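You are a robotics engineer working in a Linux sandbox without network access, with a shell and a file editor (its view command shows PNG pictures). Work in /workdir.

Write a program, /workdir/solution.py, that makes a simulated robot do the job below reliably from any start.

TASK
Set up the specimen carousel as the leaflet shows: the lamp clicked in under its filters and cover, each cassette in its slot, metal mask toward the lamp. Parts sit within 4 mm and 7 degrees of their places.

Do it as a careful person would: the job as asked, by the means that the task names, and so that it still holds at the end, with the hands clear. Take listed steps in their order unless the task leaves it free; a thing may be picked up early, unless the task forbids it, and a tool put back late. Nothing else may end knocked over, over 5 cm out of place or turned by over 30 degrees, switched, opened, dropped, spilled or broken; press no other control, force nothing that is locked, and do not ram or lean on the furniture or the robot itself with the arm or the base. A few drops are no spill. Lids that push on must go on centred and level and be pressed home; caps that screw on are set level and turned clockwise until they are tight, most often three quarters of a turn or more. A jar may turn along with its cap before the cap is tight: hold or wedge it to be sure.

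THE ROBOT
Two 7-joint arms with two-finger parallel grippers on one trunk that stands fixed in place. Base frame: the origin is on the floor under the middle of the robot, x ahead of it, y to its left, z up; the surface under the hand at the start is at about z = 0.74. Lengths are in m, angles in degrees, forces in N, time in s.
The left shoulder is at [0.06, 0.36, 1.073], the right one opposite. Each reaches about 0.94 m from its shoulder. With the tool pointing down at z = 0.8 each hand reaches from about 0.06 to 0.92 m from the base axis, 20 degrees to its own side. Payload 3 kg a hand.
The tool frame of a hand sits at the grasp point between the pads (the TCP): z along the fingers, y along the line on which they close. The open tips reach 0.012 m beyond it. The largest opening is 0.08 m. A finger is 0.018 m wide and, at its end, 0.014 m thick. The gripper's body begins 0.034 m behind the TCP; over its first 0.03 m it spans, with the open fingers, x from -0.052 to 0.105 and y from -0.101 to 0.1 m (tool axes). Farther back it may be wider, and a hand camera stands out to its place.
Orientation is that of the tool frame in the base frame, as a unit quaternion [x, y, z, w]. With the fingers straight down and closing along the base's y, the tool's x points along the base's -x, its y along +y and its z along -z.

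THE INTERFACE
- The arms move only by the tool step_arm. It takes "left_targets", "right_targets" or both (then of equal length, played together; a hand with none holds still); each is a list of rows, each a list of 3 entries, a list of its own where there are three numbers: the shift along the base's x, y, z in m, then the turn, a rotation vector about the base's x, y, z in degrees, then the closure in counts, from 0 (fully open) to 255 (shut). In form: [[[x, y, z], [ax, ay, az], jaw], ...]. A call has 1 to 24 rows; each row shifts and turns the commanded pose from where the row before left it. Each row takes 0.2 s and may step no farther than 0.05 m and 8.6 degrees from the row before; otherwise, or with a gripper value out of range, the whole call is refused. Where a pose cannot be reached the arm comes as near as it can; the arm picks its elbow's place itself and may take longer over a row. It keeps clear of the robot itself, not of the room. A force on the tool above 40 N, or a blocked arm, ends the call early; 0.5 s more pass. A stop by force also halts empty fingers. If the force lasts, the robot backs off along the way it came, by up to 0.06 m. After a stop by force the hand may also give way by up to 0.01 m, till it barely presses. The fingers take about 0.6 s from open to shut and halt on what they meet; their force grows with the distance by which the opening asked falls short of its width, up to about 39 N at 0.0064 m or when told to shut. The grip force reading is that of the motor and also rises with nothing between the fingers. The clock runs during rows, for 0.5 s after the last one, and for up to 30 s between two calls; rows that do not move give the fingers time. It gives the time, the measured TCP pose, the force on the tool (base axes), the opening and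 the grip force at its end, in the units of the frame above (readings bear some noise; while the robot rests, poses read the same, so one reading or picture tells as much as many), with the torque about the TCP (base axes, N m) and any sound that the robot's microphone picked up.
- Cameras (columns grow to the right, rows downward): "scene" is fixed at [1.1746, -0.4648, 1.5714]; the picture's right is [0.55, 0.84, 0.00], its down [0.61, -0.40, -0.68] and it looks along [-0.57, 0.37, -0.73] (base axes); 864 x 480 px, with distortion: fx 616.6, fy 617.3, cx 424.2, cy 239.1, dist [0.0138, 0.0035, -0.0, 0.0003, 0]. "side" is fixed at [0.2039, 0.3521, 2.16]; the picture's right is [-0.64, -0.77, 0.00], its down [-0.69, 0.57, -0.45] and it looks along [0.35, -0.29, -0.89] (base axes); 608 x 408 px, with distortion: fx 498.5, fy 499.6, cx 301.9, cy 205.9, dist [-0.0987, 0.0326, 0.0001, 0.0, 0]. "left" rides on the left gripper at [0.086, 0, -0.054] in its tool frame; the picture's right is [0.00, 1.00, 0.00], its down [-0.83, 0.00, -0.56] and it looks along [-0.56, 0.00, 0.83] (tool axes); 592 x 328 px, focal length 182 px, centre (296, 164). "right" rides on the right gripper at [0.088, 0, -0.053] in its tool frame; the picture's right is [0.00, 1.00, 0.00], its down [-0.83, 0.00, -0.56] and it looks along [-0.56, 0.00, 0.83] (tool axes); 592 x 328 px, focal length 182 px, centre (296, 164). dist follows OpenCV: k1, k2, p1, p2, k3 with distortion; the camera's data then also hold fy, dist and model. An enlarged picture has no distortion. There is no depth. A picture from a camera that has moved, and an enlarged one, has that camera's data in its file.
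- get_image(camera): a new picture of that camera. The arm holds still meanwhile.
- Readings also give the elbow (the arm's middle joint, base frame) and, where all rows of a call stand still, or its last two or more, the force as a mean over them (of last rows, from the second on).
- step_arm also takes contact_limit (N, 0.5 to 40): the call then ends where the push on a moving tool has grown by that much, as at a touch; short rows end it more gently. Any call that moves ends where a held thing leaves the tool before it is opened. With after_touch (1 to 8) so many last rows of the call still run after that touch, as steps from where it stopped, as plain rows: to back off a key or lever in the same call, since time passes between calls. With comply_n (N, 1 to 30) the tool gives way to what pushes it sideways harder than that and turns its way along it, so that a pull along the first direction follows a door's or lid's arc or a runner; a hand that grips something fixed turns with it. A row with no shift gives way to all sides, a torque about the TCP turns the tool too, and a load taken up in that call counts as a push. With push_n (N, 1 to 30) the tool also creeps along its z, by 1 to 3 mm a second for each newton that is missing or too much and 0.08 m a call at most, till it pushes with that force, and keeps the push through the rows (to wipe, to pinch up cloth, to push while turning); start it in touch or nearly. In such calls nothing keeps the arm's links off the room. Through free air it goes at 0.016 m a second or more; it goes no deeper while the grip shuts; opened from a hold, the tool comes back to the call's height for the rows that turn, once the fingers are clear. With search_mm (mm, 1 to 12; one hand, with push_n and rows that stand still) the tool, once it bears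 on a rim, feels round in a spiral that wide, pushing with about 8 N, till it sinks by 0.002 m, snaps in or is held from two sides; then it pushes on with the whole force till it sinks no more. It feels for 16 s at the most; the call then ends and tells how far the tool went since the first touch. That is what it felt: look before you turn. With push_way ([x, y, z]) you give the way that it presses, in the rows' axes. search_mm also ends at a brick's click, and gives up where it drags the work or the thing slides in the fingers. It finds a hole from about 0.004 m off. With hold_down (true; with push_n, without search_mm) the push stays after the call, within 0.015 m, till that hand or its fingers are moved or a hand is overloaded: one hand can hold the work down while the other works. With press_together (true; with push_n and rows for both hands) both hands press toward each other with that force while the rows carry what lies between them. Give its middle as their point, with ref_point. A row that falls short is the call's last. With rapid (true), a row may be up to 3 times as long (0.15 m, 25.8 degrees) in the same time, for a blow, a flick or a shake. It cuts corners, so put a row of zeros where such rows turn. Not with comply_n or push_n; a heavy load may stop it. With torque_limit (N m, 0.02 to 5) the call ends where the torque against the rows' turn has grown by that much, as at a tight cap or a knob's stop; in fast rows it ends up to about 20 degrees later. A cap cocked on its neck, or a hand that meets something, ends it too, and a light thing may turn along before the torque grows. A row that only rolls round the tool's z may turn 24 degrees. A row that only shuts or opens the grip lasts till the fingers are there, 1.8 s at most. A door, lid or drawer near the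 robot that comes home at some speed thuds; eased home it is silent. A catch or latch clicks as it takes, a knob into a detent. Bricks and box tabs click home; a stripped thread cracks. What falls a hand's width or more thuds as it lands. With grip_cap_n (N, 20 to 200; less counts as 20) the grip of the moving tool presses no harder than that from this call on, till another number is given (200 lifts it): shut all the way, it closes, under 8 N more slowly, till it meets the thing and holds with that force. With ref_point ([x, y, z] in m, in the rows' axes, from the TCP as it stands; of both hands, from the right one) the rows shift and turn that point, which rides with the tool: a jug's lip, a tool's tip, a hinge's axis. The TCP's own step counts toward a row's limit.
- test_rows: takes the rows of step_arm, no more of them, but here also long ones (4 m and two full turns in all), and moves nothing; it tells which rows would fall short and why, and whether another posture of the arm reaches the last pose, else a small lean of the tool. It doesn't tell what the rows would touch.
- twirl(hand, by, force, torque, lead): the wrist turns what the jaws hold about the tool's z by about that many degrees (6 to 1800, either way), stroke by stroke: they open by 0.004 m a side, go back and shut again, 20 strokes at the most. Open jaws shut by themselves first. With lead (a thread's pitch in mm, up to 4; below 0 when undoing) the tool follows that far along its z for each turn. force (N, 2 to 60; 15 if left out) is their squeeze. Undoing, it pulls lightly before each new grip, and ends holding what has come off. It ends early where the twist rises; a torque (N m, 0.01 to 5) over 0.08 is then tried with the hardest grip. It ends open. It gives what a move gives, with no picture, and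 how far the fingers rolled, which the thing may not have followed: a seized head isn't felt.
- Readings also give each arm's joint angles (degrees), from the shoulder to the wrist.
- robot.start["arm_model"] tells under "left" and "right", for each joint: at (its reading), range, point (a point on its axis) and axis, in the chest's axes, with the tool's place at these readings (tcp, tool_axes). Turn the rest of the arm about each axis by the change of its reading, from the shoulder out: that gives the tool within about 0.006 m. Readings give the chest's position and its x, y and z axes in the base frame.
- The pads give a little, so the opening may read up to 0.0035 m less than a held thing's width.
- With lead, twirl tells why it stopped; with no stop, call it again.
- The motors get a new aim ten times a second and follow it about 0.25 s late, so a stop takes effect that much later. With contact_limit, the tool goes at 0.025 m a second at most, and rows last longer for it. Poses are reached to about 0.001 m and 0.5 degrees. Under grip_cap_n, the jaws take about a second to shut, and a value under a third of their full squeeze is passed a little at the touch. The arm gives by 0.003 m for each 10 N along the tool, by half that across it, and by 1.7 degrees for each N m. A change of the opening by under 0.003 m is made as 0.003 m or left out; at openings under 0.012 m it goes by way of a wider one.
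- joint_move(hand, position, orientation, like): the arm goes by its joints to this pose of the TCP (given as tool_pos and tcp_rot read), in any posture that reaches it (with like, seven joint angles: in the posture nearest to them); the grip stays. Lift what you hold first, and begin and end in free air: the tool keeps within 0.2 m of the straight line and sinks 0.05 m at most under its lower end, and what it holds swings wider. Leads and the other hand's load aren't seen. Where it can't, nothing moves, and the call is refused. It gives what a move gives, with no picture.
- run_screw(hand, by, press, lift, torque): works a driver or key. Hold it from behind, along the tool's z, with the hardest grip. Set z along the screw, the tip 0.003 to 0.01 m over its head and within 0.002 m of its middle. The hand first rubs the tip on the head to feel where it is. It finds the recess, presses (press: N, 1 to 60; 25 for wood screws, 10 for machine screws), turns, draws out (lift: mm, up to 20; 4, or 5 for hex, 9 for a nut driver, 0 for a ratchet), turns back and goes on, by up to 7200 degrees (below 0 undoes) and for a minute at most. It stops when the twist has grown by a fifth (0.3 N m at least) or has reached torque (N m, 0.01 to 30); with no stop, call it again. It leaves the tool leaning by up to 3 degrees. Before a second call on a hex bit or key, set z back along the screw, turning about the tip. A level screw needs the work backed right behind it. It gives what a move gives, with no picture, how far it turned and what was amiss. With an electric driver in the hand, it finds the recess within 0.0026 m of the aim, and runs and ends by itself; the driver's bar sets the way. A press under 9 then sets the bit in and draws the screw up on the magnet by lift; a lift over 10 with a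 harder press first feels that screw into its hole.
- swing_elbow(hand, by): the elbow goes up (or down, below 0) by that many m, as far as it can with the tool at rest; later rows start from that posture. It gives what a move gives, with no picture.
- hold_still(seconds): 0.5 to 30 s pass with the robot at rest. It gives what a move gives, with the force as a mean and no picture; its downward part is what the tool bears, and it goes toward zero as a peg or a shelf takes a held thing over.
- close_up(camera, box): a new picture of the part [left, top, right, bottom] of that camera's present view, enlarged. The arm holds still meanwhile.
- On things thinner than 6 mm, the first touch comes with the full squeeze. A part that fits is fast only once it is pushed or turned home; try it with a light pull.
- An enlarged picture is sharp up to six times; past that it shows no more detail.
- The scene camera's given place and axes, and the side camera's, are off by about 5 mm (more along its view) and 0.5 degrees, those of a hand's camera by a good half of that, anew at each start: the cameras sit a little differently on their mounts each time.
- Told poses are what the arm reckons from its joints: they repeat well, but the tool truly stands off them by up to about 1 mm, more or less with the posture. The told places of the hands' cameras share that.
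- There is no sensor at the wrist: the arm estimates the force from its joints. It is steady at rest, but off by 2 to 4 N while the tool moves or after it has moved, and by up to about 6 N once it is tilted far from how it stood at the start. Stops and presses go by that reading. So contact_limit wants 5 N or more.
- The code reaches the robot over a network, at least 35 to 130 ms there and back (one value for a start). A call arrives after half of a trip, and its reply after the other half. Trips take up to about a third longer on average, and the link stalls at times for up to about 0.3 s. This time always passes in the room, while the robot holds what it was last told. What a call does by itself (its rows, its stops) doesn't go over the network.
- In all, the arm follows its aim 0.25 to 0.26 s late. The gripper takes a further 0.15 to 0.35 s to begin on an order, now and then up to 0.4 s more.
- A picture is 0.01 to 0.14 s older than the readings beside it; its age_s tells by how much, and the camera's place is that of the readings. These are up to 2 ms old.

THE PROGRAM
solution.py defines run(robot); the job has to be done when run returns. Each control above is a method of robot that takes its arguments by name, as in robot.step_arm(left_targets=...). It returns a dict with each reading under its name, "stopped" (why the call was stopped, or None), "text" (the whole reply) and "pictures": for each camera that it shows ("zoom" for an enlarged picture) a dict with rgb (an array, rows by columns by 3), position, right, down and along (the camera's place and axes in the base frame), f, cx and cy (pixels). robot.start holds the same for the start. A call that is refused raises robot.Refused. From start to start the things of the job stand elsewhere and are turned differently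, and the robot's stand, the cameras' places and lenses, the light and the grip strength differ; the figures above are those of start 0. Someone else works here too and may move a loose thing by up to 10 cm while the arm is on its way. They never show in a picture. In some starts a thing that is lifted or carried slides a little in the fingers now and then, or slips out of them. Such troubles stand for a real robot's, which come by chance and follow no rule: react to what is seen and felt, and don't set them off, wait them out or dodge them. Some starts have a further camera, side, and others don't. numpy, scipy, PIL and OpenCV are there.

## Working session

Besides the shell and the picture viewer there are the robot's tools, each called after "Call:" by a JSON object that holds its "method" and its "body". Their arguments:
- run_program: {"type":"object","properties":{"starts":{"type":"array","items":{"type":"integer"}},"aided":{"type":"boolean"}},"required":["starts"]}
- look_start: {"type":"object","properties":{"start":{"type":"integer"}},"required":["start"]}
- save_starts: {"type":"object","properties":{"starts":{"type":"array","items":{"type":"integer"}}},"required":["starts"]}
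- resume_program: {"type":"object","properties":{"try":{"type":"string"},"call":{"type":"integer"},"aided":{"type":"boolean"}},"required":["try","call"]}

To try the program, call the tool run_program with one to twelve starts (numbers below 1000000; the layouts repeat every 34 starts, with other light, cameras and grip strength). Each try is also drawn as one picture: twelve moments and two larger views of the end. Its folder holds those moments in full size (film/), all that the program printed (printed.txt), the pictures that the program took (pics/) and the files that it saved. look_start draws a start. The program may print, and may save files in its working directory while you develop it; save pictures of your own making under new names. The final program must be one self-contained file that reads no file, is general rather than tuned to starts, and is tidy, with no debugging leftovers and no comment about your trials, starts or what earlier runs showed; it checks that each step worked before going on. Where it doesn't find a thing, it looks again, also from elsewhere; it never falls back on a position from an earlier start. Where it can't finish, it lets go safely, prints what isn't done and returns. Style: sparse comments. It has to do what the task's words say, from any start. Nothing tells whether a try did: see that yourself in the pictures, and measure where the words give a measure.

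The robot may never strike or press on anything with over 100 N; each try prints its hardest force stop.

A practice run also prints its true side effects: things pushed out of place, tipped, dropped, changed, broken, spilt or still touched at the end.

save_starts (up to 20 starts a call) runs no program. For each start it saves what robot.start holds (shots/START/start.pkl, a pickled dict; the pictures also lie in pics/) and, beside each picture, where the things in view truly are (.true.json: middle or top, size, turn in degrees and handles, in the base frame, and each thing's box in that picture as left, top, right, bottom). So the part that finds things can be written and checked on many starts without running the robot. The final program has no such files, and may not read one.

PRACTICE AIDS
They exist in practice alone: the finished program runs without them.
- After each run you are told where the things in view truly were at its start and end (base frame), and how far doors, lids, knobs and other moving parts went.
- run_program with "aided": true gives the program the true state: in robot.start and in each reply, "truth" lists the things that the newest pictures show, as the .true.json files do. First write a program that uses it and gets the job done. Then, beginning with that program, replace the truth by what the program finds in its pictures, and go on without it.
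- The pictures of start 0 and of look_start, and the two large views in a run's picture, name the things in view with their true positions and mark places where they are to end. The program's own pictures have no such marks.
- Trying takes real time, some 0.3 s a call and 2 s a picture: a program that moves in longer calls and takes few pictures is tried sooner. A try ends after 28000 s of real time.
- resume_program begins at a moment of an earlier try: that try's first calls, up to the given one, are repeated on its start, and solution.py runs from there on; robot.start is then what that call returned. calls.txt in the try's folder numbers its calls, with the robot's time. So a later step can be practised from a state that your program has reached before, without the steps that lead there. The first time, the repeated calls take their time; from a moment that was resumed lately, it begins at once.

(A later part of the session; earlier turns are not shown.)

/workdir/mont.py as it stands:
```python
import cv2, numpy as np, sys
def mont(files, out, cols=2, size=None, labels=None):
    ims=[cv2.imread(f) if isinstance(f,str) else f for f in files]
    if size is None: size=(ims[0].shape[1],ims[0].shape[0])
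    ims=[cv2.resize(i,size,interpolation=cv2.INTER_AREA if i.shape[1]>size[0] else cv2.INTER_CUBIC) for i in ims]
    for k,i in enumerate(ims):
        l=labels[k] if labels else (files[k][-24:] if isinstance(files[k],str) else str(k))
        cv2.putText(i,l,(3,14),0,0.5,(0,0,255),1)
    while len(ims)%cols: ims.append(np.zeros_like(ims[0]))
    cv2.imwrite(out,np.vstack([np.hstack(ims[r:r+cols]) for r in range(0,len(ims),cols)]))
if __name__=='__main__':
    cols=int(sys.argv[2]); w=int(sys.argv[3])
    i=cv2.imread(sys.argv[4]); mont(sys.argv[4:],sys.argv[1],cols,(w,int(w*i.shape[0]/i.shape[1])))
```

View /workdir/v/a.png

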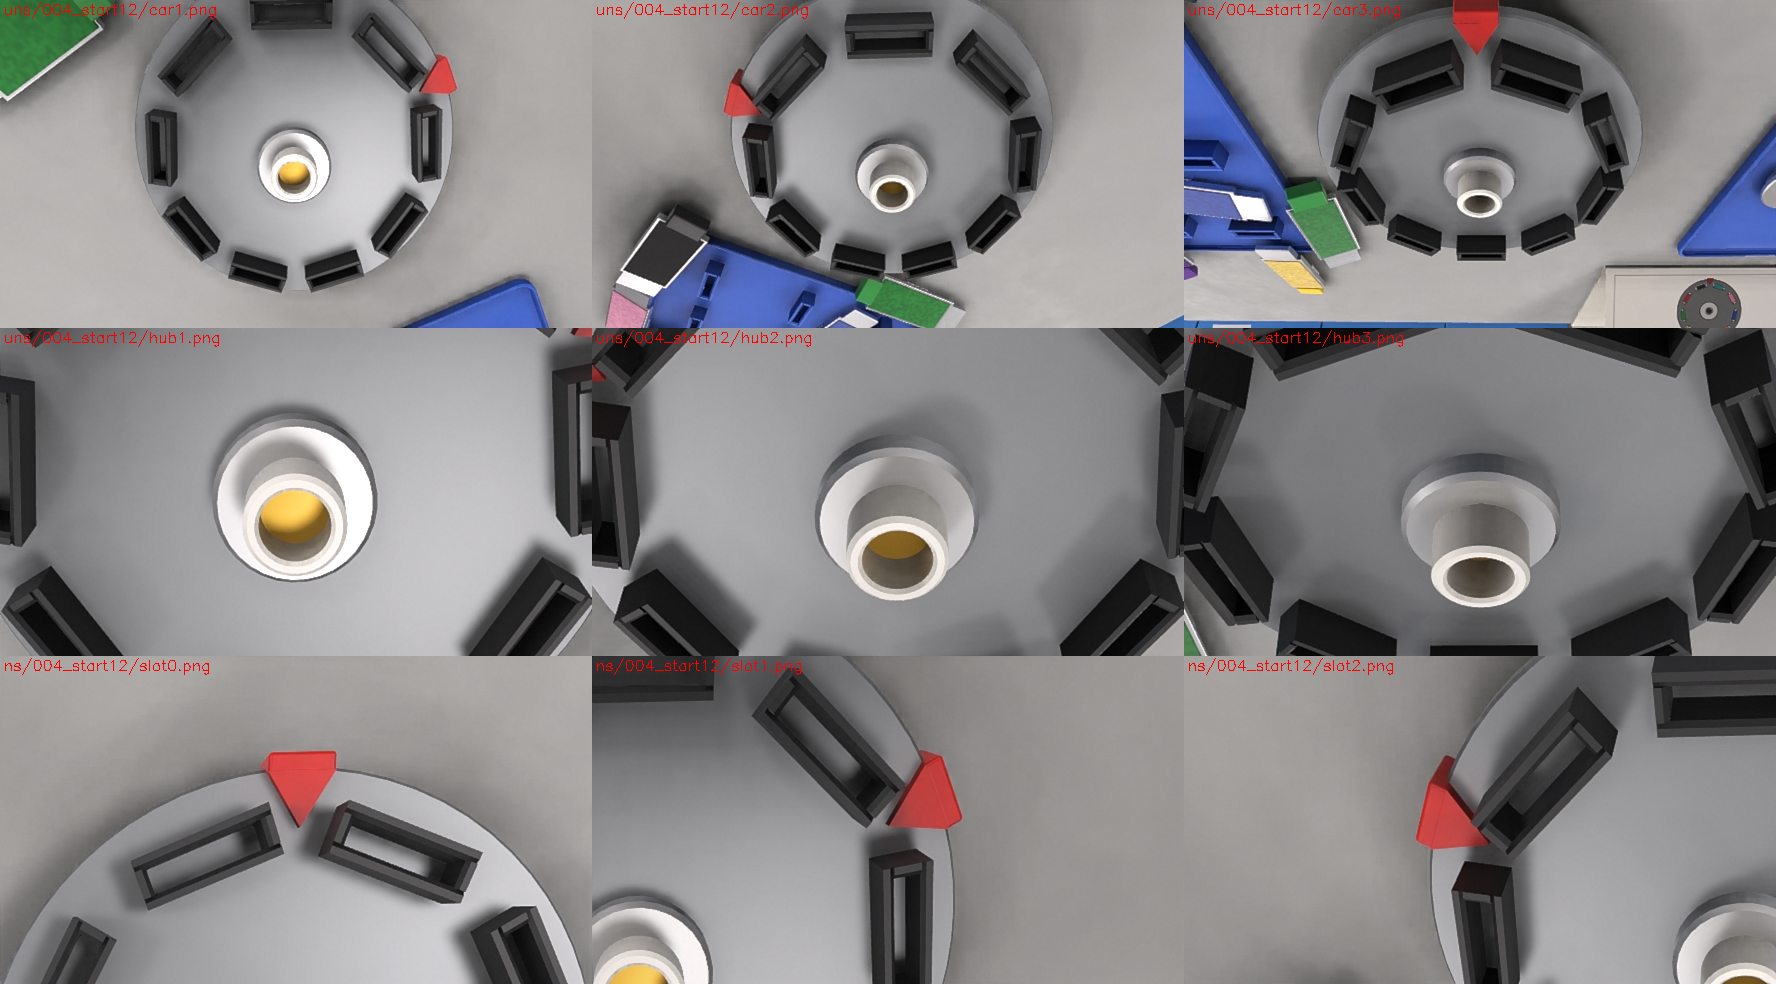

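View /workdir/v/b.png

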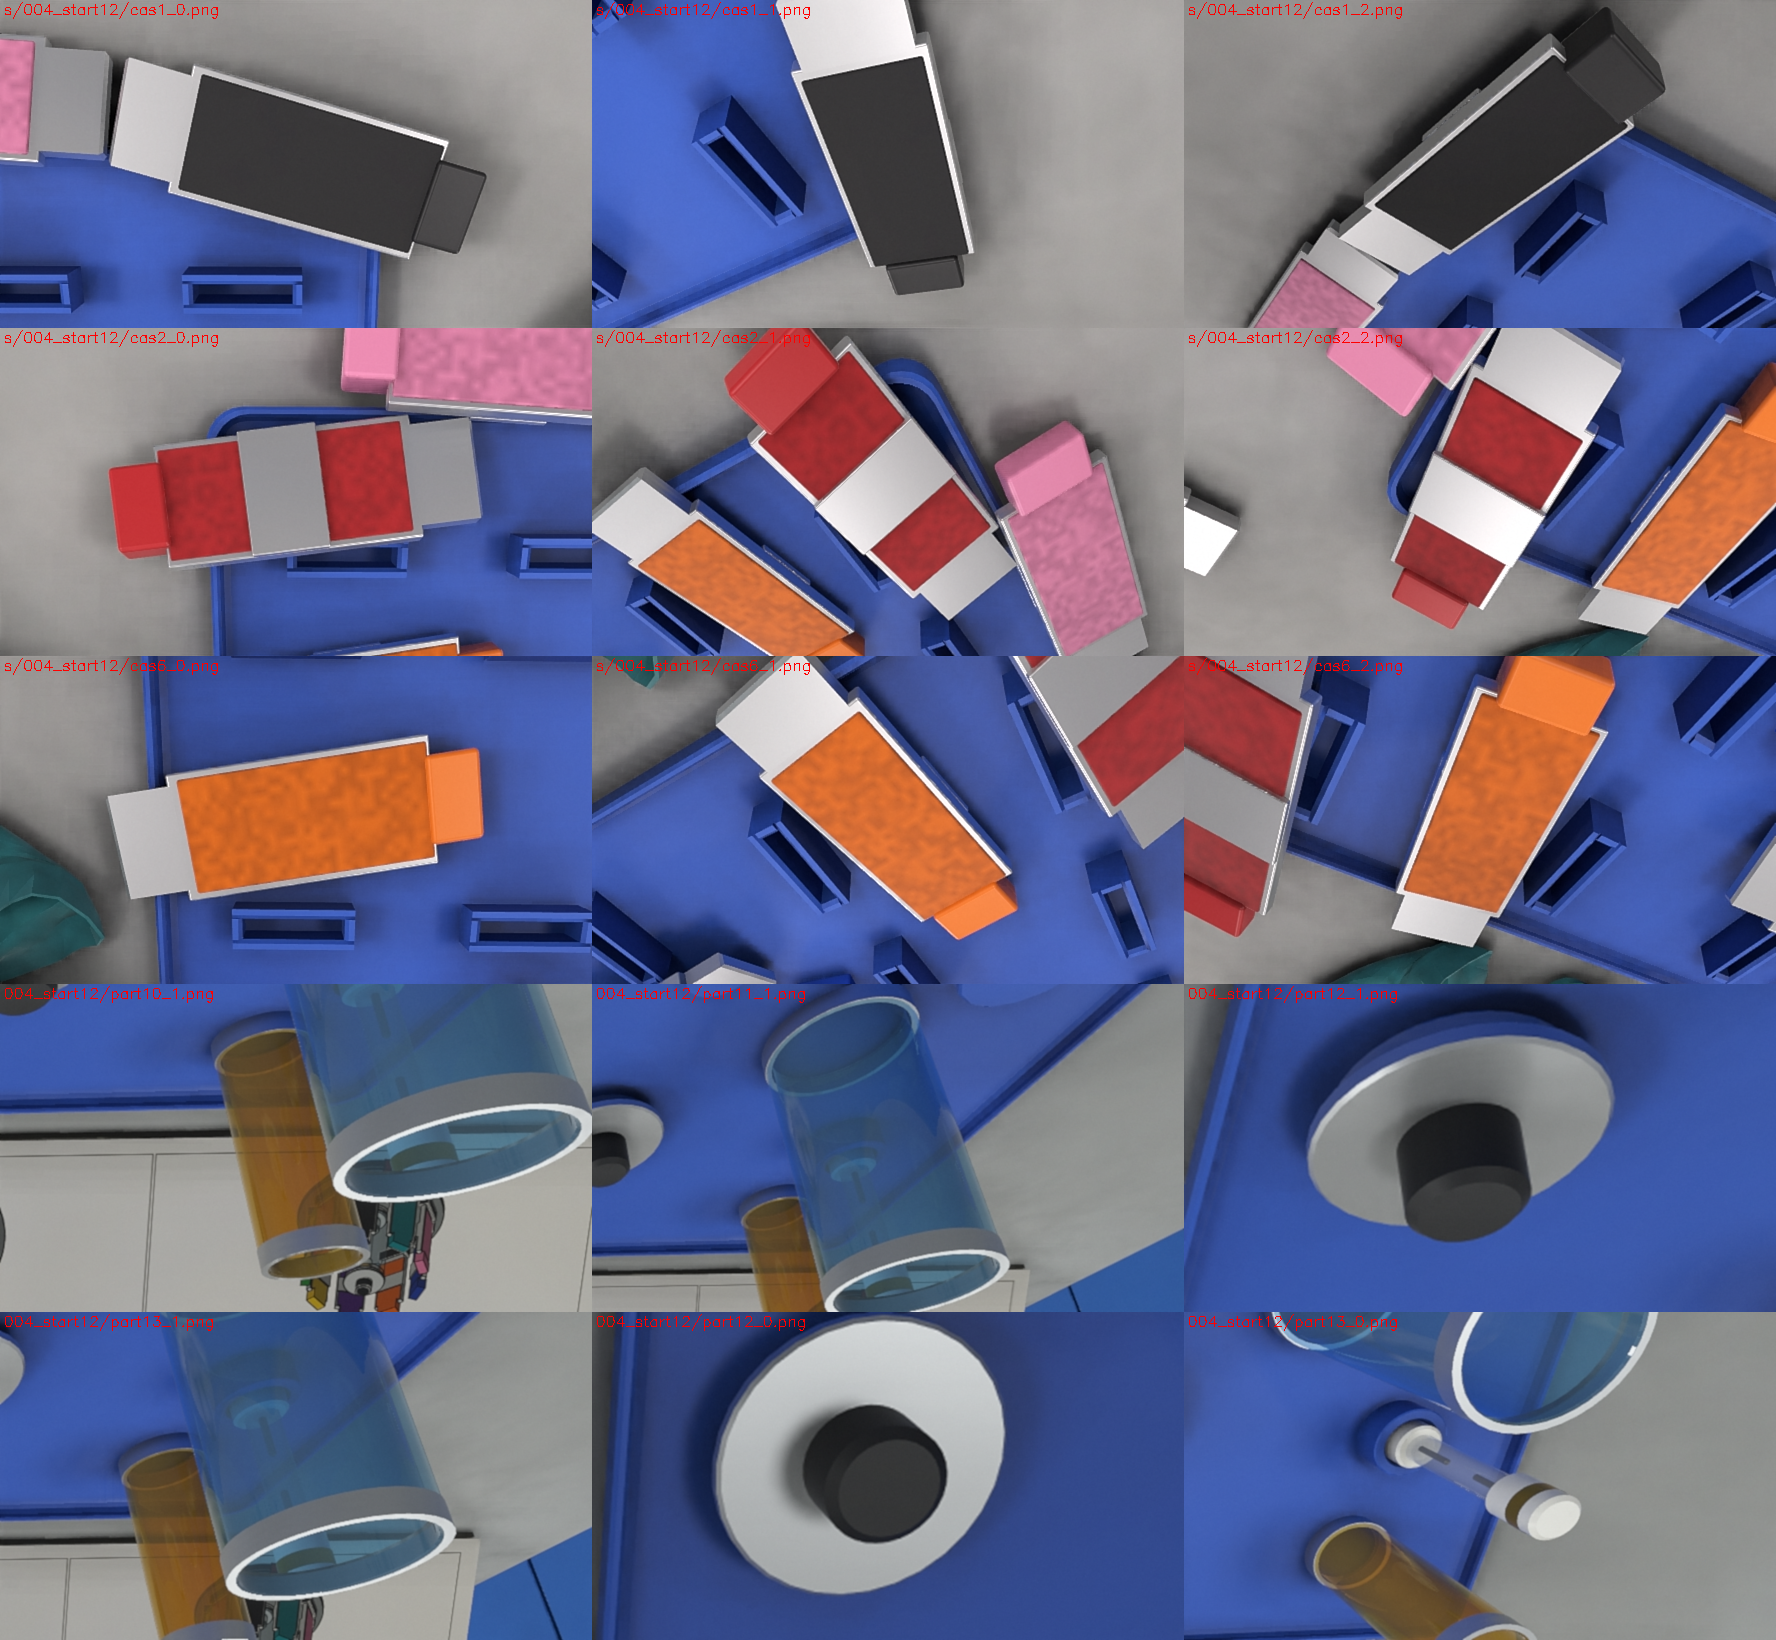

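```bash
cd /workdir; cat > meas.py <<'E'
import numpy as np, cv2, pickle
from scipy.spatial.transform import Rotation as Rot
from scipy.optimize import least_squares
from scipy.ndimage import map_coordinates, gaussian_filter
def camof(q,off=np.zeros(6)):
    R=np.array([q['right'],q['down'],q['along']]).T
    u,_,vt=np.linalg.svd(R);R=u@vt
    return np.array(q['position'])+R@off[:3], R@Rot.from_rotvec(off[3:]).as_matrix()
def proj(q,X,off=np.zeros(6)):
    c,R=camof(q,off); d=(np.asarray(X)-c)@R
    return np.stack([q['cx']+q['f']*d[...,0]/d[...,2],q['cy']+q['f']*d[...,1]/d[...,2]],-1)
def tri(obs,off=np.zeros(6)):
    r=least_squares(lambda X:np.concatenate([proj(q,X,off)-uv for q,uv in obs]),[0.6,0,0.75]); return r.x,np.abs(r.fun).max()
def back(q,uv,z,off=np.zeros(6)):
    c,R=camof(q,off); d=R@[(uv[0]-q['cx'])/q['f'],(uv[1]-q['cy'])/q['f'],1]; return c+d*(z-c[2])/d[2]
E
python3 -c "
from meas import *
pics,T=pickle.load(open('runs/004_start12/pics.pkl','rb'))
P={q['name']:q for q in pics}
print(tri([(P['hub1'],(295,195)),(P['hub2'],(897-592,560-328)),(P['hub3'],(1480-1184,577-328))]))
print(tri([(P['hub1'],(295,172)),(P['hub2'],(897-592,520-328)),(P['hub3'],(1480-1184,520-328))]))
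print('tip',tri([(P['slot0'],(298,827-656)),(P['slot1'],(888-592,826-656)),(P['slot2'],(1487-1184,843-656))]))
for uv in [(132,862),(270,803),(283,853),(146,909),(347,800),(481,853),(462,902),(331,856)]: print(back(P['slot0'],(uv[0],uv[1]-656),0.786))
for q in pics[:12:3]:
    R=Rot.from_quat(q['tcp'][1]); print(R.inv().apply(q['position']-q['tcp'][0]), R.inv().apply(q['right']),R.inv().apply(q['along']),q['tcp'])
"
python3 -c "
import cv2
R='runs/004_start12/'
a=cv2.imread(R+'slot0.png')[80:270,110:500];b=cv2.imread(R+'slot1.png')[0:190,100:490]
import numpy as np
im=np.vstack([a,b]); im=cv2.resize(im,None,fx=3,fy=3,interpolation=cv2.INTER_CUBIC); im=(255*(im/255.)**0.6).astype('uint8'); cv2.imwrite('v/a.png',im)"
```

```text
(array([0.67534713, 0.10392844, 0.79680391]), np.float64(4.073757720559541))
(array([0.67549252, 0.10381707, 0.77820311]), np.float64(3.174871606229317))
tip (array([0.5967377 , 0.10247643, 0.77778833]), np.float64(1.7403803884442937))
[0.60530179 0.05757597 0.786     ]
[0.59148523 0.09342487 0.786     ]
[0.60324489 0.09746637 0.786     ]
[0.61685336 0.06127556 0.786     ]
[0.59084566 0.11332294 0.786     ]
[0.60338337 0.14978076 0.786     ]
[0.61533834 0.14635244 0.786     ]
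[0.60399798 0.11020166 0.786     ]
[ 0.08675057 -0.00026021 -0.05491649] [-4.03548530e-04  1.00000312e+00 -1.44657333e-03] [-0.56245875  0.00093426  0.82689666] ([0.6919, 0.0598, 0.9649], [0.001, 0.994, 0.0, -0.111])
[ 0.08663825  0.00025122 -0.0549    ] [-3.33565753e-03  9.99992717e-01 -1.00000000e-04] [-0.56212535 -0.00175691  0.827     ] ([0.6803, 0.1141, 0.9546], [-0.502, 0.865, 0.0, 0.0])
[ 0.08621562 -0.00033743 -0.05468759] [ 3.69839374e-04  9.99987578e-01 -8.97927799e-04] [-0.56159228  0.0009417   0.82734738] ([0.6545, 0.1365, 0.9494], [0.498, 0.857, -0.065, 0.115])
[ 0.08606556 -0.00033855 -0.0549157 ] [-8.86271357e-04  1.00001573e+00 -1.82111896e-03] [-0.56075055  0.00097596  0.82801614] ([0.5911, 0.1055, 0.9339], [-0.003, 0.966, -0.002, 0.26])
```

View /workdir/v/a.png

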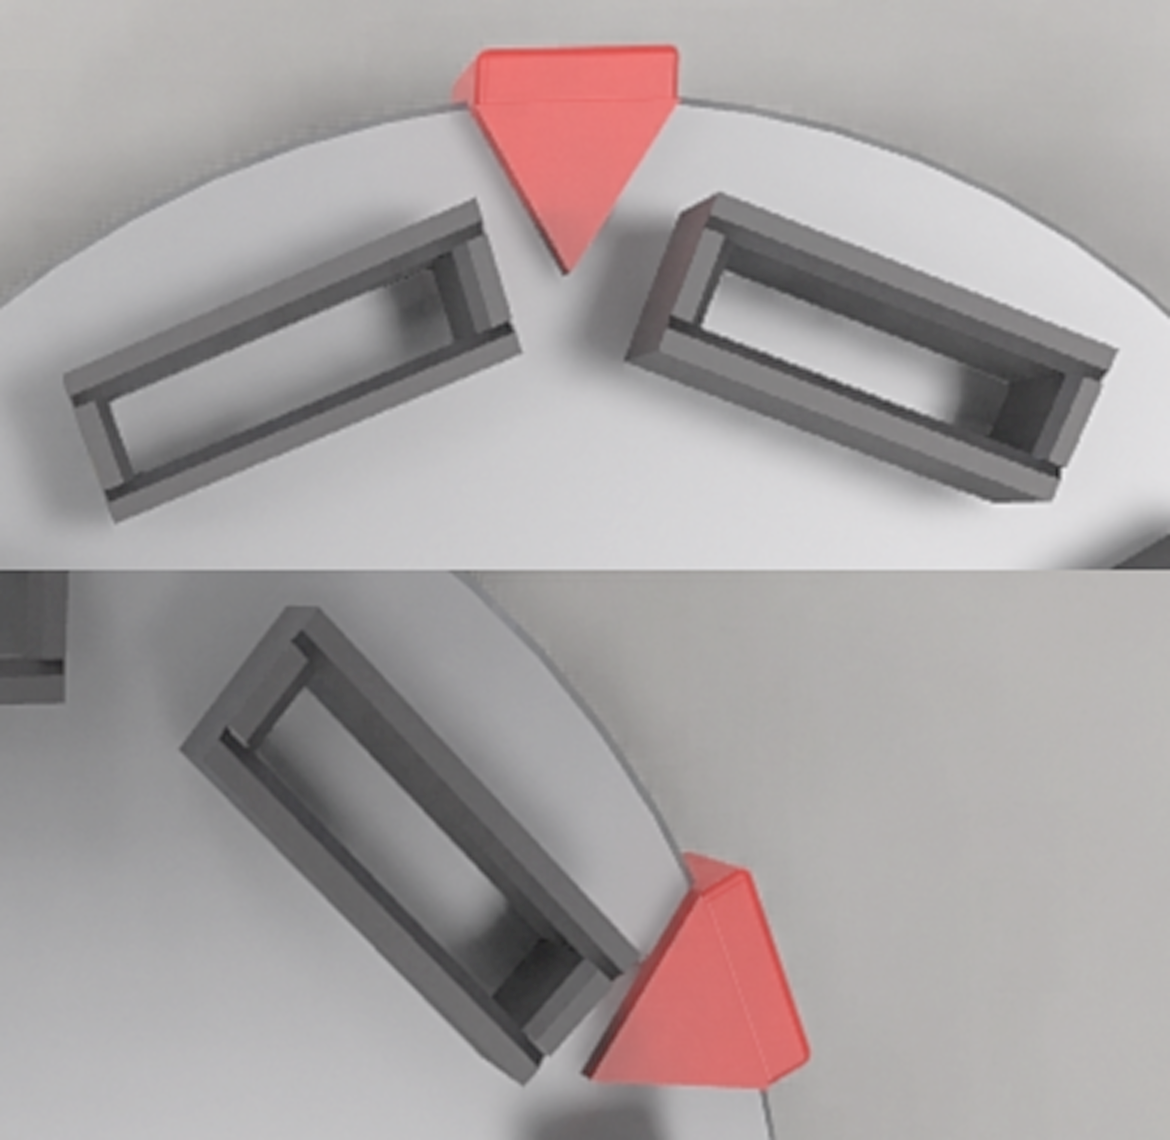

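```bash
cd /workdir; cat >> meas.py <<'E'
def seg(a,b,n,m=0.15):
    t=np.linspace(m,1-m,n)[:,None]; a=np.asarray(a,float);b=np.asarray(b,float)
    return a+t*(b-a), np.tile((b-a)/np.linalg.norm(b-a),(n,1))
def circ(c,r,n=48):
    a=np.arange(n)*2*np.pi/n; u=np.stack([np.cos(a),np.sin(a),0*a],1)
    return np.asarray(c)+r*u, np.stack([-u[:,1],u[:,0],0*a],1)
def generic_fit(model,x0,pics,offidx,ranges=(8,6,4,3,2),prior=None,names=None,draw=None):
    # model(x,campos)->X,T,mask,polarity ; polarity +1: brighter along normal (left of tangent)
    x=np.array(x0,float)
    G=[gaussian_filter(q['rgb'].astype(float),(0.7,0.7,0)) for q in pics]
    off=lambda x:(x[offidx:offidx+6] if offidx is not None else generic_fit.off)
    for rg in ranges:
        obs=[]
        for q,g in zip(pics,G):
            c=camof(q,off(x))[0]
            X,T,m=model(x,c)
            p=proj(q,X,off(x)); t=proj(q,X+1e-4*T,off(x))-p; t/=np.linalg.norm(t,axis=1)[:,None]+1e-12; n=np.stack([-t[:,1],t[:,0]],1)
            s=np.arange(-rg-0.5,rg+0.6,0.25); P=p[:,None]+s[None,:,None]*n[:,None]
            m=m&(P.min((1,2))>1)&(P[...,0].max(1)<g.shape[1]-2)&(P[...,1].max(1)<g.shape[0]-2)
            v=np.stack([map_coordinates(g[...,k],[P[...,1],P[...,0]],order=1) for k in range(3)],-1)
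            d=np.linalg.norm(v[:,4:]-v[:,:-4],axis=2); k=d.argmax(1); m=m&(d.max(1)>6)&(k>0)&(k<d.shape[1]-1)
            e=p+n*s[2:-2][k][:,None]
            obs.append((q,c,m,e,n))
        def res(y):
            r=[((proj(q,model(y,c)[0][m],off(y))-e[m])*n[m]).sum(1) for q,c,m,e,n in obs]
            if prior: r.append(prior(y))
            return np.concatenate(r)
        r=least_squares(res,x,loss='cauchy',f_scale=max(0.4,rg/5),x_scale=1e-3,diff_step=None); x=r.x
        print(rg,len(r.fun),np.median(np.abs(r.fun)).round(3))
    if draw:
        ims=[]
        for q,c,m,e,n in obs:
            im=cv2.resize(q['rgb'][...,::-1],None,fx=2,fy=2); X,T,mm=model(x,c)
            for u,ok in zip(proj(q,X[mm],off(x)),m[mm]):
                if np.abs(u).max()<5000: cv2.circle(im,(int(u[0]*2+1),int(u[1]*2+1)),1,(0,255,0) if ok else (0,0,255),-1)
            ims.append(im)
        return x,ims
    return x
E
cat > m1.py <<'E'
from meas import *
from mont import mont
pics,T=pickle.load(open('runs/004_start12/pics.pkl','rb'))
pics=pics[:12]
def model(x,c):
    cx,cy,yaw,Rs,L,W,hs,hd,rd,rh,rst,hst,hh=x[:13]
    out=[];M=[]
    for k in range(9):
        a=yaw+np.radians(20+40*k); u=np.array([np.cos(a),np.sin(a),0]); t=np.array([-u[1],u[0],0]); z=np.array([0,0,1.])
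        o=np.array([cx,cy,0])+Rs*u
        for nn,tt,h1,h2 in((u,t,W/2,L/2),(-u,-t,W/2,L/2),(t,-u,L/2,W/2),(-t,u,L/2,W/2)):
            front=(c-(o+nn*h1))@nn>0
            for zz,ok in((hs,not front),(hd,front)):
                n=8 if h2>h1 else 3
                out.append(seg(o+nn*h1-tt*h2+z*zz,o+nn*h1+tt*h2+z*zz,n,0.2)); M.append(np.full(n,ok))
    X,Tn=circ([cx,cy,hh],rh); out.append((X,Tn)); M.append(((c-X)[:,:2]*(X-[cx,cy,0])[:,:2]).sum(1)<0)
    X,Tn=circ([cx,cy,hd],rd,90); out.append((X,Tn)); M.append(((c-X)[:,:2]*(X-[cx,cy,0])[:,:2]).sum(1)<0)
    X,Tn=circ([cx,cy,hst],rst); out.append((X,Tn)); M.append(np.ones(48,bool))
    return np.vstack([o[0] for o in out]),np.vstack([o[1] for o in out]),np.concatenate(M)
x0=[0.675,0.104,np.radians(181),0.075,0.039,0.013,0.786,0.771,0.094,0.012,0.020,0.778,0.797,0,0,0,0,0,0]
x,ims=generic_fit(model,x0,pics,13,ranges=(10,8,6,4,3,2,2),prior=lambda y:np.r_[y[13:16]/0.003,y[16:]/0.005],draw=True)
print(dict(zip('cx,cy,yaw,Rs,L,W,hs,hd,rd,rh,rst,hst,hh'.split(','),x.round(5).tolist())),x[13:].round(5).tolist())
mont([ims[i] for i in (3,4,9,10)],'v/a.png',2,(888,492))
E
python3 m1.py
```

```text
10 2161 0.511
8 2210 0.399
6 2200 0.359
4 2149 0.289
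3 2156 0.262
2 2121 0.265
2 2123 0.255
{'cx': 0.67565, 'cy': 0.104, 'yaw': 3.16391, 'Rs': 0.07556, 'L': 0.03765, 'W': 0.01297, 'hs': 0.79188, 'hd': 0.77618, 'rd': 0.09263, 'rh': 0.00799, 'rst': 0.02038, 'hst': 0.78419, 'hh': 0.80281} [-0.00122, 0.00033, -0.0023, -0.0064, 0.00415, -0.00262]
```

View /workdir/v/a.png

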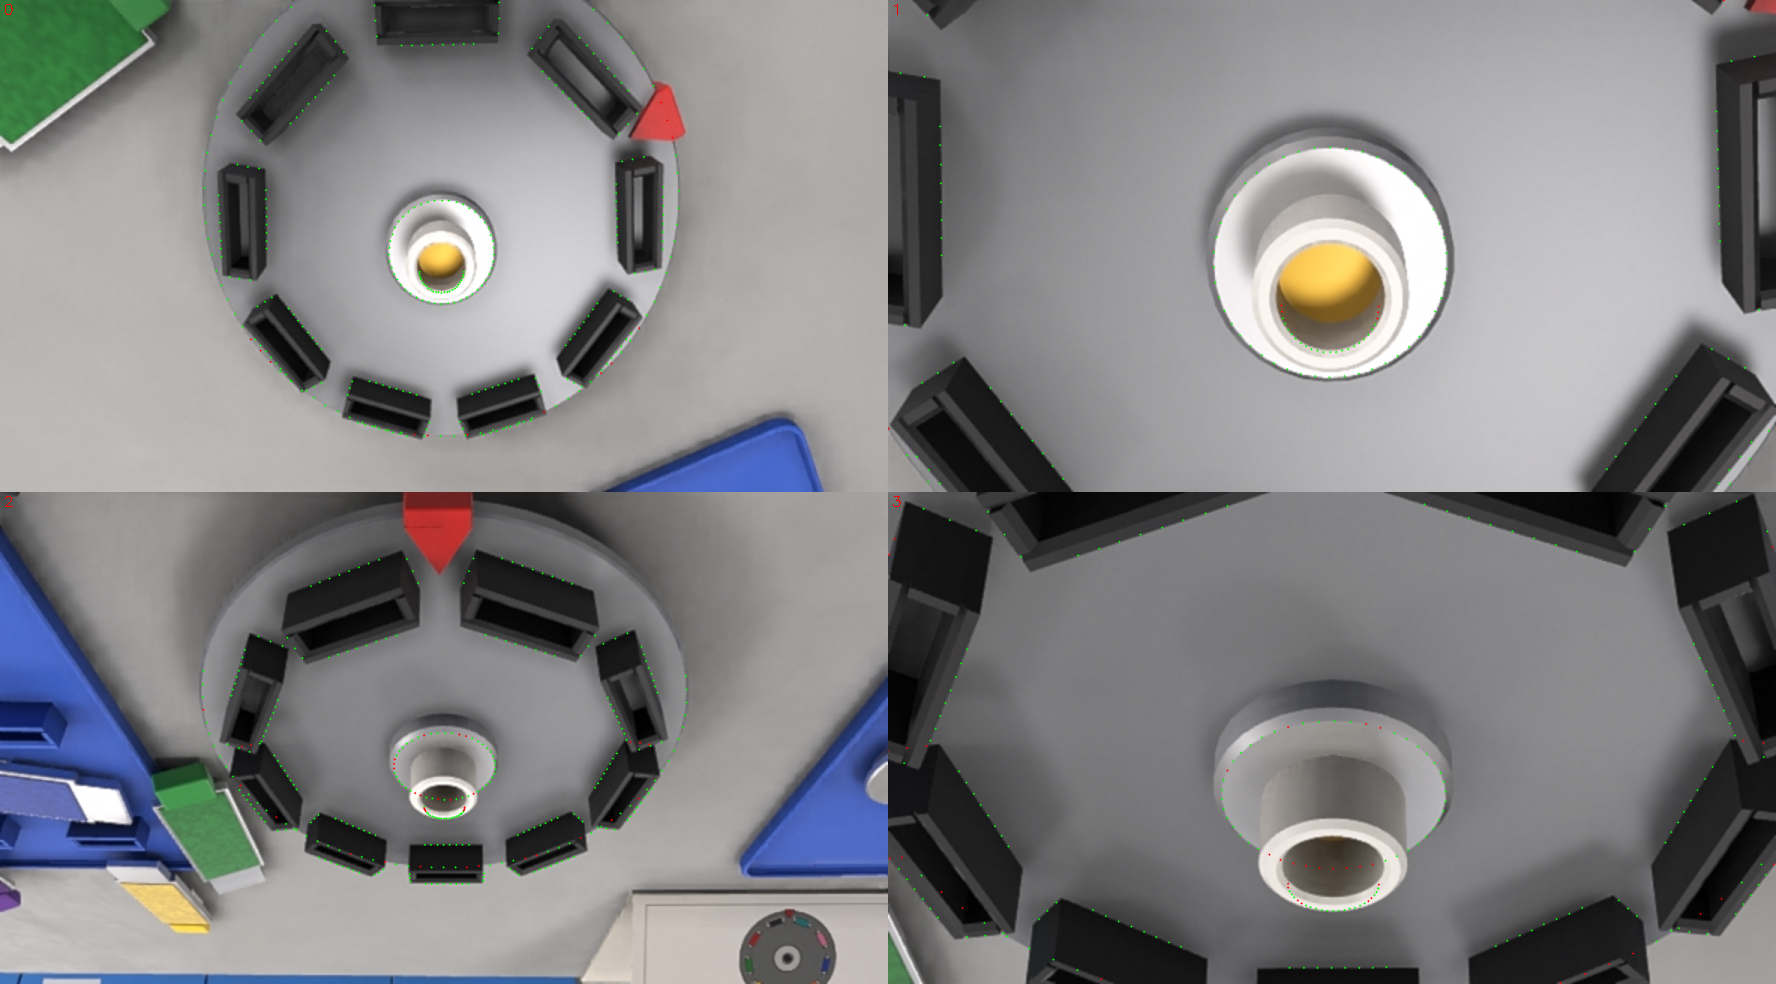

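```bash
cd /workdir; head -5 runs/004_start12/calls.txt; ls runs/004_start12/pics | head -14; cat runs/004_start12/pics/003_zoom.json; du -sh runs/004_start12; df -h /workdir | tail -1
cat > kin0.py <<'E'
import numpy as np
from scipy.spatial.transform import Rotation as Rot
def rot(v):
    return Rot.from_rotvec(v).as_matrix()
def pose(R=np.eye(3),p=(0,0,0)):
    T=np.eye(4);T[:3,:3]=R;T[:3,3]=p;return T
class Chain:
    def __init__(s,m,chest,axes):
        A=np.array(axes).T
        s.q0=np.radians(m['at']); s.lo,s.hi=np.radians(m['range']).T
        s.pt=np.array(m['point'])@A.T+chest; ax=np.array(m['axis'])@A.T; s.ax=ax/np.linalg.norm(ax,axis=1)[:,None]
        u,_,v=np.linalg.svd(A@np.array(m['tool_axes']).T)
        s.T0=pose(u@v,A@m['tcp']+chest)
        s.K=np.array([np.cross(np.eye(3),a) for a in s.ax]); s.K2=s.K@s.K
    def fk(s,q):
        q=np.atleast_2d(q);n=len(q)
        R=np.tile(np.eye(3),(n,1,1));t=np.zeros((n,3));P=np.empty((n,7,3));A=np.empty((n,7,3))
        for j in range(7):
            P[:,j]=R@s.pt[j]+t;A[:,j]=R@s.ax[j]
            d=(q[:,j]-s.q0[j])[:,None,None]
            R=R@(np.eye(3)+np.sin(d)*s.K[j]+(1-np.cos(d))*s.K2[j]); t=P[:,j]-R@s.pt[j]
        T=np.tile(np.eye(4),(n,1,1));T[:,:3,:3]=R@s.T0[:3,:3];T[:,:3,3]=R@s.T0[:3,3]+t
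        return T,P,A
E
python3 -c "
from kin0 import *
import pickle
s=pickle.load(open('shots/0/start.pkl','rb'))
for h in('left','right'):
    c=Chain(s['arm_model'][h],s['chest position'],s['chest axes'])
    T,P,A=c.fk(np.zeros(7)); print(T[0].round(3));print(np.c_[P[0],A[0]].round(4))
print(Chain(s['arm_model']['left'],s['chest position'],s['chest axes']).fk(np.radians([-0.7, -29.0, -4.7, 143.2, -2.3, 65.6, -3.9]))[0].round(4))
for k in range(34):
    s=pickle.load(open('shots/%d/start.pkl'%k,'rb')); print(k,s['left_tool_pos'],s['right_tool_pos'],s['left_tcp_rot'],s['right_tcp_rot'],s['chest position'],s['pictures']['scene']['rgb'].shape,s['pictures']['left']['rgb'].shape,s['pictures']['left']['f'],np.round(s['pictures']['scene']['position'],2),np.round(s['pictures']['side']['position'],2)) if k%3==0 or k in(1,2,4,32) else 0
"
```

```text
1 1.4 s step_arm
2 4.2 s step_arm
3 4.3 s close_up
4 4.3 s close_up
5 4.4 s close_up
000_left.json
000_left.png
000_right.json
000_right.png
000_scene.json
000_scene.png
000_side.json
000_side.png
003_zoom.json
003_zoom.png
004_zoom.json
004_zoom.png
005_zoom.json
005_zoom.png
{"position": [0.6194, 0.0597, 1.0376], "right": [0.0027, 1.0, 0.0011], "down": [0.9306, -0.0029, 0.3661], "along": [0.3662, 0.0, -0.9306], "f": 442.4, "cx": 223.1, "cy": 243.0, "age_s": 0.029}39M	runs/004_start12
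/dev/vda        252G  1.6G   80G   2% /
[[ 1.    -0.    -0.    -0.028]
 [ 0.     1.     0.     0.36 ]
 [ 0.    -0.     1.     1.98 ]
 [ 0.     0.     0.     1.   ]]
[[ 5.9900e-02  3.5990e-01  1.0730e+00  0.0000e+00  0.0000e+00 -1.0000e+00]
 [ 5.9900e-02  3.5990e-01  1.0730e+00  0.0000e+00  1.0000e+00  0.0000e+00]
 [ 5.9900e-02  3.5990e-01  1.3890e+00  0.0000e+00  0.0000e+00 -1.0000e+00]
 [ 1.4240e-01  3.5990e-01  1.3890e+00 -0.0000e+00  1.0000e+00 -0.0000e+00]
 [ 5.9800e-02  3.5990e-01  1.7729e+00  1.0000e-04 -1.0000e-04 -1.0000e+00]
 [ 5.9800e-02  3.5990e-01  1.7729e+00 -1.0000e-04  1.0000e+00 -1.0000e-04]
 [-2.8200e-02  3.5990e-01  1.8800e+00  1.0000e-04 -1.0000e-04 -1.0000e+00]]
[[ 1.     0.     0.    -0.028]
 [-0.     1.    -0.    -0.36 ]
 [-0.     0.     1.     1.98 ]
 [ 0.     0.     0.     1.   ]]
[[ 5.9900e-02 -3.6010e-01  1.0730e+00  0.0000e+00  0.0000e+00  1.0000e+00]
 [ 5.9900e-02 -3.6010e-01  1.0730e+00  1.0000e-04  1.0000e+00  0.0000e+00]
 [ 5.9900e-02 -3.6010e-01  1.3890e+00  0.0000e+00 -0.0000e+00  1.0000e+00]
 [ 1.4240e-01 -3.6010e-01  1.3890e+00  1.0000e-04  1.0000e+00  0.0000e+00]
 [ 5.9900e-02 -3.6020e-01  1.7730e+00  1.0000e-04  0.0000e+00  1.0000e+00]
 [ 5.9900e-02 -3.6020e-01  1.7730e+00  2.0000e-04  1.0000e+00  0.0000e+00]
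 [-2.8100e-02 -3.6010e-01  1.8799e+00  1.0000e-04 -0.0000e+00  1.0000e+00]]
[[[-1.0000e+00  6.0000e-04  2.7000e-03  4.4980e-01]
  [ 6.0000e-04  1.0000e+00 -2.9000e-03  3.9990e-01]
  [-2.7000e-03 -2.9000e-03 -1.0000e+00  1.0998e+00]
  [ 0.0000e+00  0.0000e+00  0.0000e+00  1.0000e+00]]]
0 [0.5853, 0.1436, 1.0471] [0.4006, -0.3389, 1.0777] [0.0, 1.0, 0.0, 0.0] [0.0, 1.0, 0.0, 0.0] [-0.0001, -0.0001, 1.073] (480, 864, 3) (328, 592, 3) 182.1 [ 1.17 -0.46  1.57] [0.2  0.35 2.16]
1 [0.4316, 0.2878, 1.0521] [0.5522, -0.0966, 1.0524] [0.0, 1.0, 0.0, 0.0] [-0.001, 1.0, 0.0, 0.0] [0.0, -0.0002, 1.073] (480, 864, 3) (328, 592, 3) 182.1 [ 1.02 -0.56  1.67] [1.04 0.09 1.89]
2 [0.6386, 0.227, 1.0719] [0.4889, -0.1655, 1.0146] [0.001, 1.0, 0.0, 0.001] [0.0, 1.0, 0.0, 0.001] [-0.0001, -0.0003, 1.0729] (480, 864, 3) (328, 592, 3) 182.1 [1.15 0.62 1.49] [ 1.04 -0.04  1.89]
3 [0.607, 0.1391, 1.0207] [0.5383, -0.4464, 1.0818] [0.0, 1.0, 0.0, 0.0] [0.0, 1.0, 0.0, 0.0] [0.0001, 0.0001, 1.0729] (480, 864, 3) (328, 592, 3) 182.1 [ 1.08 -0.42  1.71] [0.45 0.2  1.85]
4 [0.5257, 0.215, 1.0378] [0.5284, -0.1845, 1.0994] [0.0, 1.0, 0.001, 0.0] [-0.001, 1.0, 0.0, -0.001] [0.0, -0.0001, 1.073] (480, 864, 3) (328, 592, 3) 182.1 [ 1.02 -0.81  1.95] [ 0.97 -0.07  1.85]
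6 [0.4671, 0.2684, 1.027] [0.654, -0.1655, 1.0561] [0.0, 1.0, 0.0, 0.0] [0.0, 1.0, 0.0, 0.0] [-0.0001, -0.0001, 1.073] (480, 864, 3) (328, 592, 3) 182.1 [1.04 0.75 2.01] [0.2  0.53 2.17]
9 [0.601, 0.1388, 1.0159] [0.4204, -0.3563, 1.064] [0.0, 1.0, 0.0, 0.0] [0.0, 1.0, 0.0, 0.0] [0.0001, 0.0001, 1.073] (480, 864, 3) (328, 592, 3) 182.1 [ 0.97 -1.02  1.77] [0.32 0.32 1.86]
12 [0.5676, 0.2731, 1.0655] [0.4884, -0.1726, 1.0768] [0.0, 1.0, 0.0, 0.0] [0.001, 1.0, 0.0, 0.0] [-0.0002, 0.0, 1.0731] (480, 864, 3) (328, 592, 3) 182.1 [ 1.   -0.54  2.05] [0.35 0.33 1.91]
15 [0.539, 0.0919, 1.0282] [0.4692, -0.3934, 1.0311] [0.0, 1.0, 0.0, 0.0] [0.001, 1.0, 0.0, 0.0] [-0.0002, 0.0001, 1.073] (480, 864, 3) (328, 592, 3) 182.1 [ 0.92 -0.51  1.69] [0.33 0.17 1.91]
18 [0.5504, 0.3182, 1.0838] [0.5502, -0.2071, 1.0791] [0.0, 1.0, 0.0, 0.0] [0.0, 1.0, 0.0, 0.0] [-0.0, -0.0001, 1.0729] (480, 864, 3) (328, 592, 3) 182.1 [-0.    1.09  1.75] [0.86 0.28 1.85]
21 [0.5775, 0.143, 1.0602] [0.5458, -0.2709, 0.9927] [0.0, 1.0, 0.0, 0.0] [0.001, 1.0, 0.0, 0.0] [-0.0002, 0.0, 1.0732] (480, 864, 3) (328, 592, 3) 182.1 [0.21 0.78 1.43] [0.64 0.18 2.24]
24 [0.5639, 0.1484, 1.0071] [0.5537, -0.3367, 1.0766] [0.0, 1.0, 0.0, 0.0] [0.0, 1.0, 0.0, 0.0] [-0.0001, -0.0, 1.073] (480, 864, 3) (328, 592, 3) 182.1 [ 0.1  -0.8   1.45] [0.95 0.13 2.19]
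27 [0.5233, 0.1994, 1.0903] [0.6455, -0.216, 1.0031] [0.0, 1.0, 0.0, 0.0] [0.0, 1.0, 0.0, 0.0] [-0.0001, 0.0002, 1.0729] (480, 864, 3) (328, 592, 3) 182.1 [0.12 0.77 1.47] [0.55 0.2  1.88]
30 [0.5823, 0.2543, 1.0621] [0.6362, -0.2444, 1.0366] [0.0, 1.0, 0.0, 0.0] [0.0, 1.0, 0.0, 0.0] [-0.0, -0.0, 1.0731] (480, 864, 3) (328, 592, 3) 182.1 [ 1.11 -0.57  1.67] [ 1.06 -0.19  2.21]
32 [0.64, 0.229, 1.0961] [0.5057, -0.1553, 0.9974] [-0.001, 1.0, 0.0, 0.0] [0.001, 1.0, 0.0, 0.0] [0.0002, -0.0, 1.073] (480, 864, 3) (328, 592, 3) 182.1 [ 1.2  -0.71  1.54] [ 1.07 -0.11  1.86]
33 [0.5315, 0.1409, 1.0821] [0.566, -0.3573, 1.0536] [0.0, 1.0, 0.0, 0.0] [0.0, 1.0, 0.0, 0.0] [-0.0, -0.0001, 1.0728] (480, 864, 3) (328, 592, 3) 182.1 [0.01 1.06 1.67] [0.66 0.29 1.87]
```

```bash
cd /workdir; cat > xp.py <<'E'
import numpy as np, cv2, pickle, time
from kin0 import *
def rx(a): return rot([np.radians(a),0,0])
def ry(a): return rot([0,np.radians(a),0])
def rz(a): return rot([0,0,np.radians(a)])
DOWN=ry(180)
def frame(z,x):
    z=np.array(z,float);z/=np.linalg.norm(z);x=np.array(x,float);x-=z*(x@z);x/=np.linalg.norm(x);return np.stack([x,np.cross(z,x),z],1)
class X:
    def __init__(s,robot):
        s.r=robot;s.S=dict(robot.start);s.pics=[];s.jaw={'left':0,'right':0};s.T=s.S.get('truth')
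    def pose(s,h): return pose(Rot.from_quat(s.S[h+'_tcp_rot']).as_matrix(),s.S[h+'_tool_pos'])
    def rows(s,h,rows,**kw):
        r=s.r.step_arm(**{h+'_targets':rows},**kw); s.S.update(r); return r
    def go(s,h,R,p,jaw=None,step=0.045,quiet=False,**kw):
        if jaw is not None: s.jaw[h]=jaw
        T=s.pose(h); d=np.array(p)-T[:3,3]; w=Rot.from_matrix(R@T[:3,:3].T).as_rotvec(degrees=True)
        n=int(np.ceil(max(np.linalg.norm(d)/step,np.linalg.norm(w)/8,1)))
        r=s.rows(h,[[list(d/n),list(w/n),s.jaw[h]]]*n,**kw); T=s.pose(h)
        if not quiet: print('go',h,n,np.round((T[:3,3]-p)*1e3,1),Rot.from_matrix(T[:3,:3]@R.T).as_rotvec(degrees=True).round(2),r['stopped'],r[h+'_joint angles'],r[h+'_ft_force'],r[h+'_opening'],[l for l in r['text'].split('\n') if not l.startswith(('left','right','chest','time'))])
        return r
    def grip(s,h,jaw,**kw):
        s.jaw[h]=jaw; r=s.rows(h,[[[0,0,0],[0,0,0],jaw]],**kw); print('grip',h,jaw,r[h+'_opening'],r[h+'_grasp_force'],r[h+'_ft_force'],r['time'],r['stopped'],[l for l in r['text'].split('\n') if not l.startswith(('left','right','chest','time'))]); return r
    def cu(s,cam,X,half,name):
        if cam in('left','right'):
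            T=s.pose(cam); M=T[:3,:3]
            c=T[:3,3]+M@np.array([0.086,0,-0.054]); ri=M@[0,1,0]; dn=M@[-0.83,0,-0.56]; al=M@[-0.56,0,0.83]; f=182;cx=296;cy=164
        else:
            q=s.r.start['pictures'][cam]; c=q['position'];ri=q['right'];dn=q['down'];al=q['along'];f=q['f'];cx=q['cx'];cy=q['cy']
        H,W=s.r.start['pictures'][cam]['rgb'].shape[:2]
        d=np.array(X)-c; u=cx+f*(d@ri)/(d@al); v=cy+f*(d@dn)/(d@al); r=half*f/(d@al)
        try: rr=s.r.close_up(camera=cam,box=[int(max(0,u-r)),int(max(0,v-r)),int(min(W,u+r)),int(min(H,v+r))])
        except s.r.Refused as e: print(name,e); return
        q=rr['pictures']['zoom']; q['name']=name; q['cam']=cam; q['tcp']={h:s.pose(h) for h in('left','right')}; q['opening']={h:s.S[h+'_opening'] for h in('left','right')}; q['truth']=rr.get('truth')
        s.pics.append(q); cv2.imwrite(name+'.png',q['rgb'][...,::-1])
    def look(s,h,X,dist,R,ang=20):
        cam=np.array(X)-dist*R@[-np.sin(np.radians(ang)),0,np.cos(np.radians(ang))]
        return s.go(h,R,cam-R@[0.086,0,-0.054])
    def save(s): pickle.dump((s.pics,s.T),open('pics.pkl','wb'))
E
cat > solution.py <<'E'
import sys; sys.path.insert(0,'/workdir')
from xp import *
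def run(robot):
    x=X(robot); T=x.T
    x.go('left',DOWN,[0.45,0.4,1.1])
    x.go('right',DOWN,[0.5,-0.2,1.0])
    p0=x.pose('right')[:3,3]
    for d in [0,0,0.0003,0.0003,0.0003,0.0003,-0.0003,-0.0003,-0.0003,-0.0003,0.001,0.001,-0.001,-0.001,0]:
        r=x.rows('right',[[[d,d,d],[0,0,0],0]]); print(d,((x.pose('right')[:3,3]-p0)*1e3).round(1),r['right_tcp_rot'],r['right_ft_force'],r['time'])
    for d in [0.2,0.2,0.2,0.2,-0.2,-0.2,-0.2,-0.2]:
        r=x.rows('right',[[[0,0,0],[d,d,d],0]]); print(d,((x.pose('right')[:3,3]-p0)*1e3).round(1),Rot.from_matrix(x.pose('right')[:3,:3]@DOWN.T).as_rotvec(degrees=True).round(2))
    for j in (50,100,150,200,220,255,200,100,0): x.grip('right',j)
    # right hand seen by the left camera
    P=np.array([0.5,-0.05,1.0])
    x.go('right',DOWN,P,jaw=100)
    c=P+[0,0,0.06]
    for k,(yaw) in enumerate((0,90,-90,45)):
        x.go('right',rz(yaw)@DOWN,P,jaw=100)
        if k==0: x.look('left',c,0.33,frame([0,-1,-0.3],[0,0,-1])@rz(180),ang=0)
        x.cu('left',c,0.1,'hand%d'%k); x.cu('left',P+[0,0,0.02],0.04,'fing%d'%k); x.cu('left',P+[0,0,0.15],0.2,'arm%d'%k); x.cu('scene',c,0.12,'sc%d'%k)
    x.go('right',DOWN,P)
    r=robot.get_image(camera='right'); cv2.imwrite('own.png',r['pictures']['right']['rgb'][...,::-1])
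    # handover poses
    H=np.array([0.45,0,0.95]); a=np.array([0,1,1])/2**.5; n=np.array([0,-1,1])/2**.5
    x.go('left',frame(-a,-n),H+a*0.2,jaw=100)
    x.go('right',frame(-n,-a),H)
    for d in (0.12,0.09,0.07,0.056): 
        print(robot.test_rows(left_targets=[[list(H+a*d-x.pose('left')[:3,3]),[0,0,0],100]])['text'])
        x.go('left',frame(-a,-n),H+a*d)
    x.cu('scene',H,0.25,'ho0')
    x.go('left',frame(-a,-n),H+a*0.2)
    x.go('left',frame(-a,[-1,0,0]),H+a*0.2)
    for d in (0.12,0.09,0.07,0.056): x.go('left',frame(-a,[-1,0,0]),H+a*d)
    x.cu('scene',H,0.25,'ho1')
    x.save()
E
```

```text
(no output)
```

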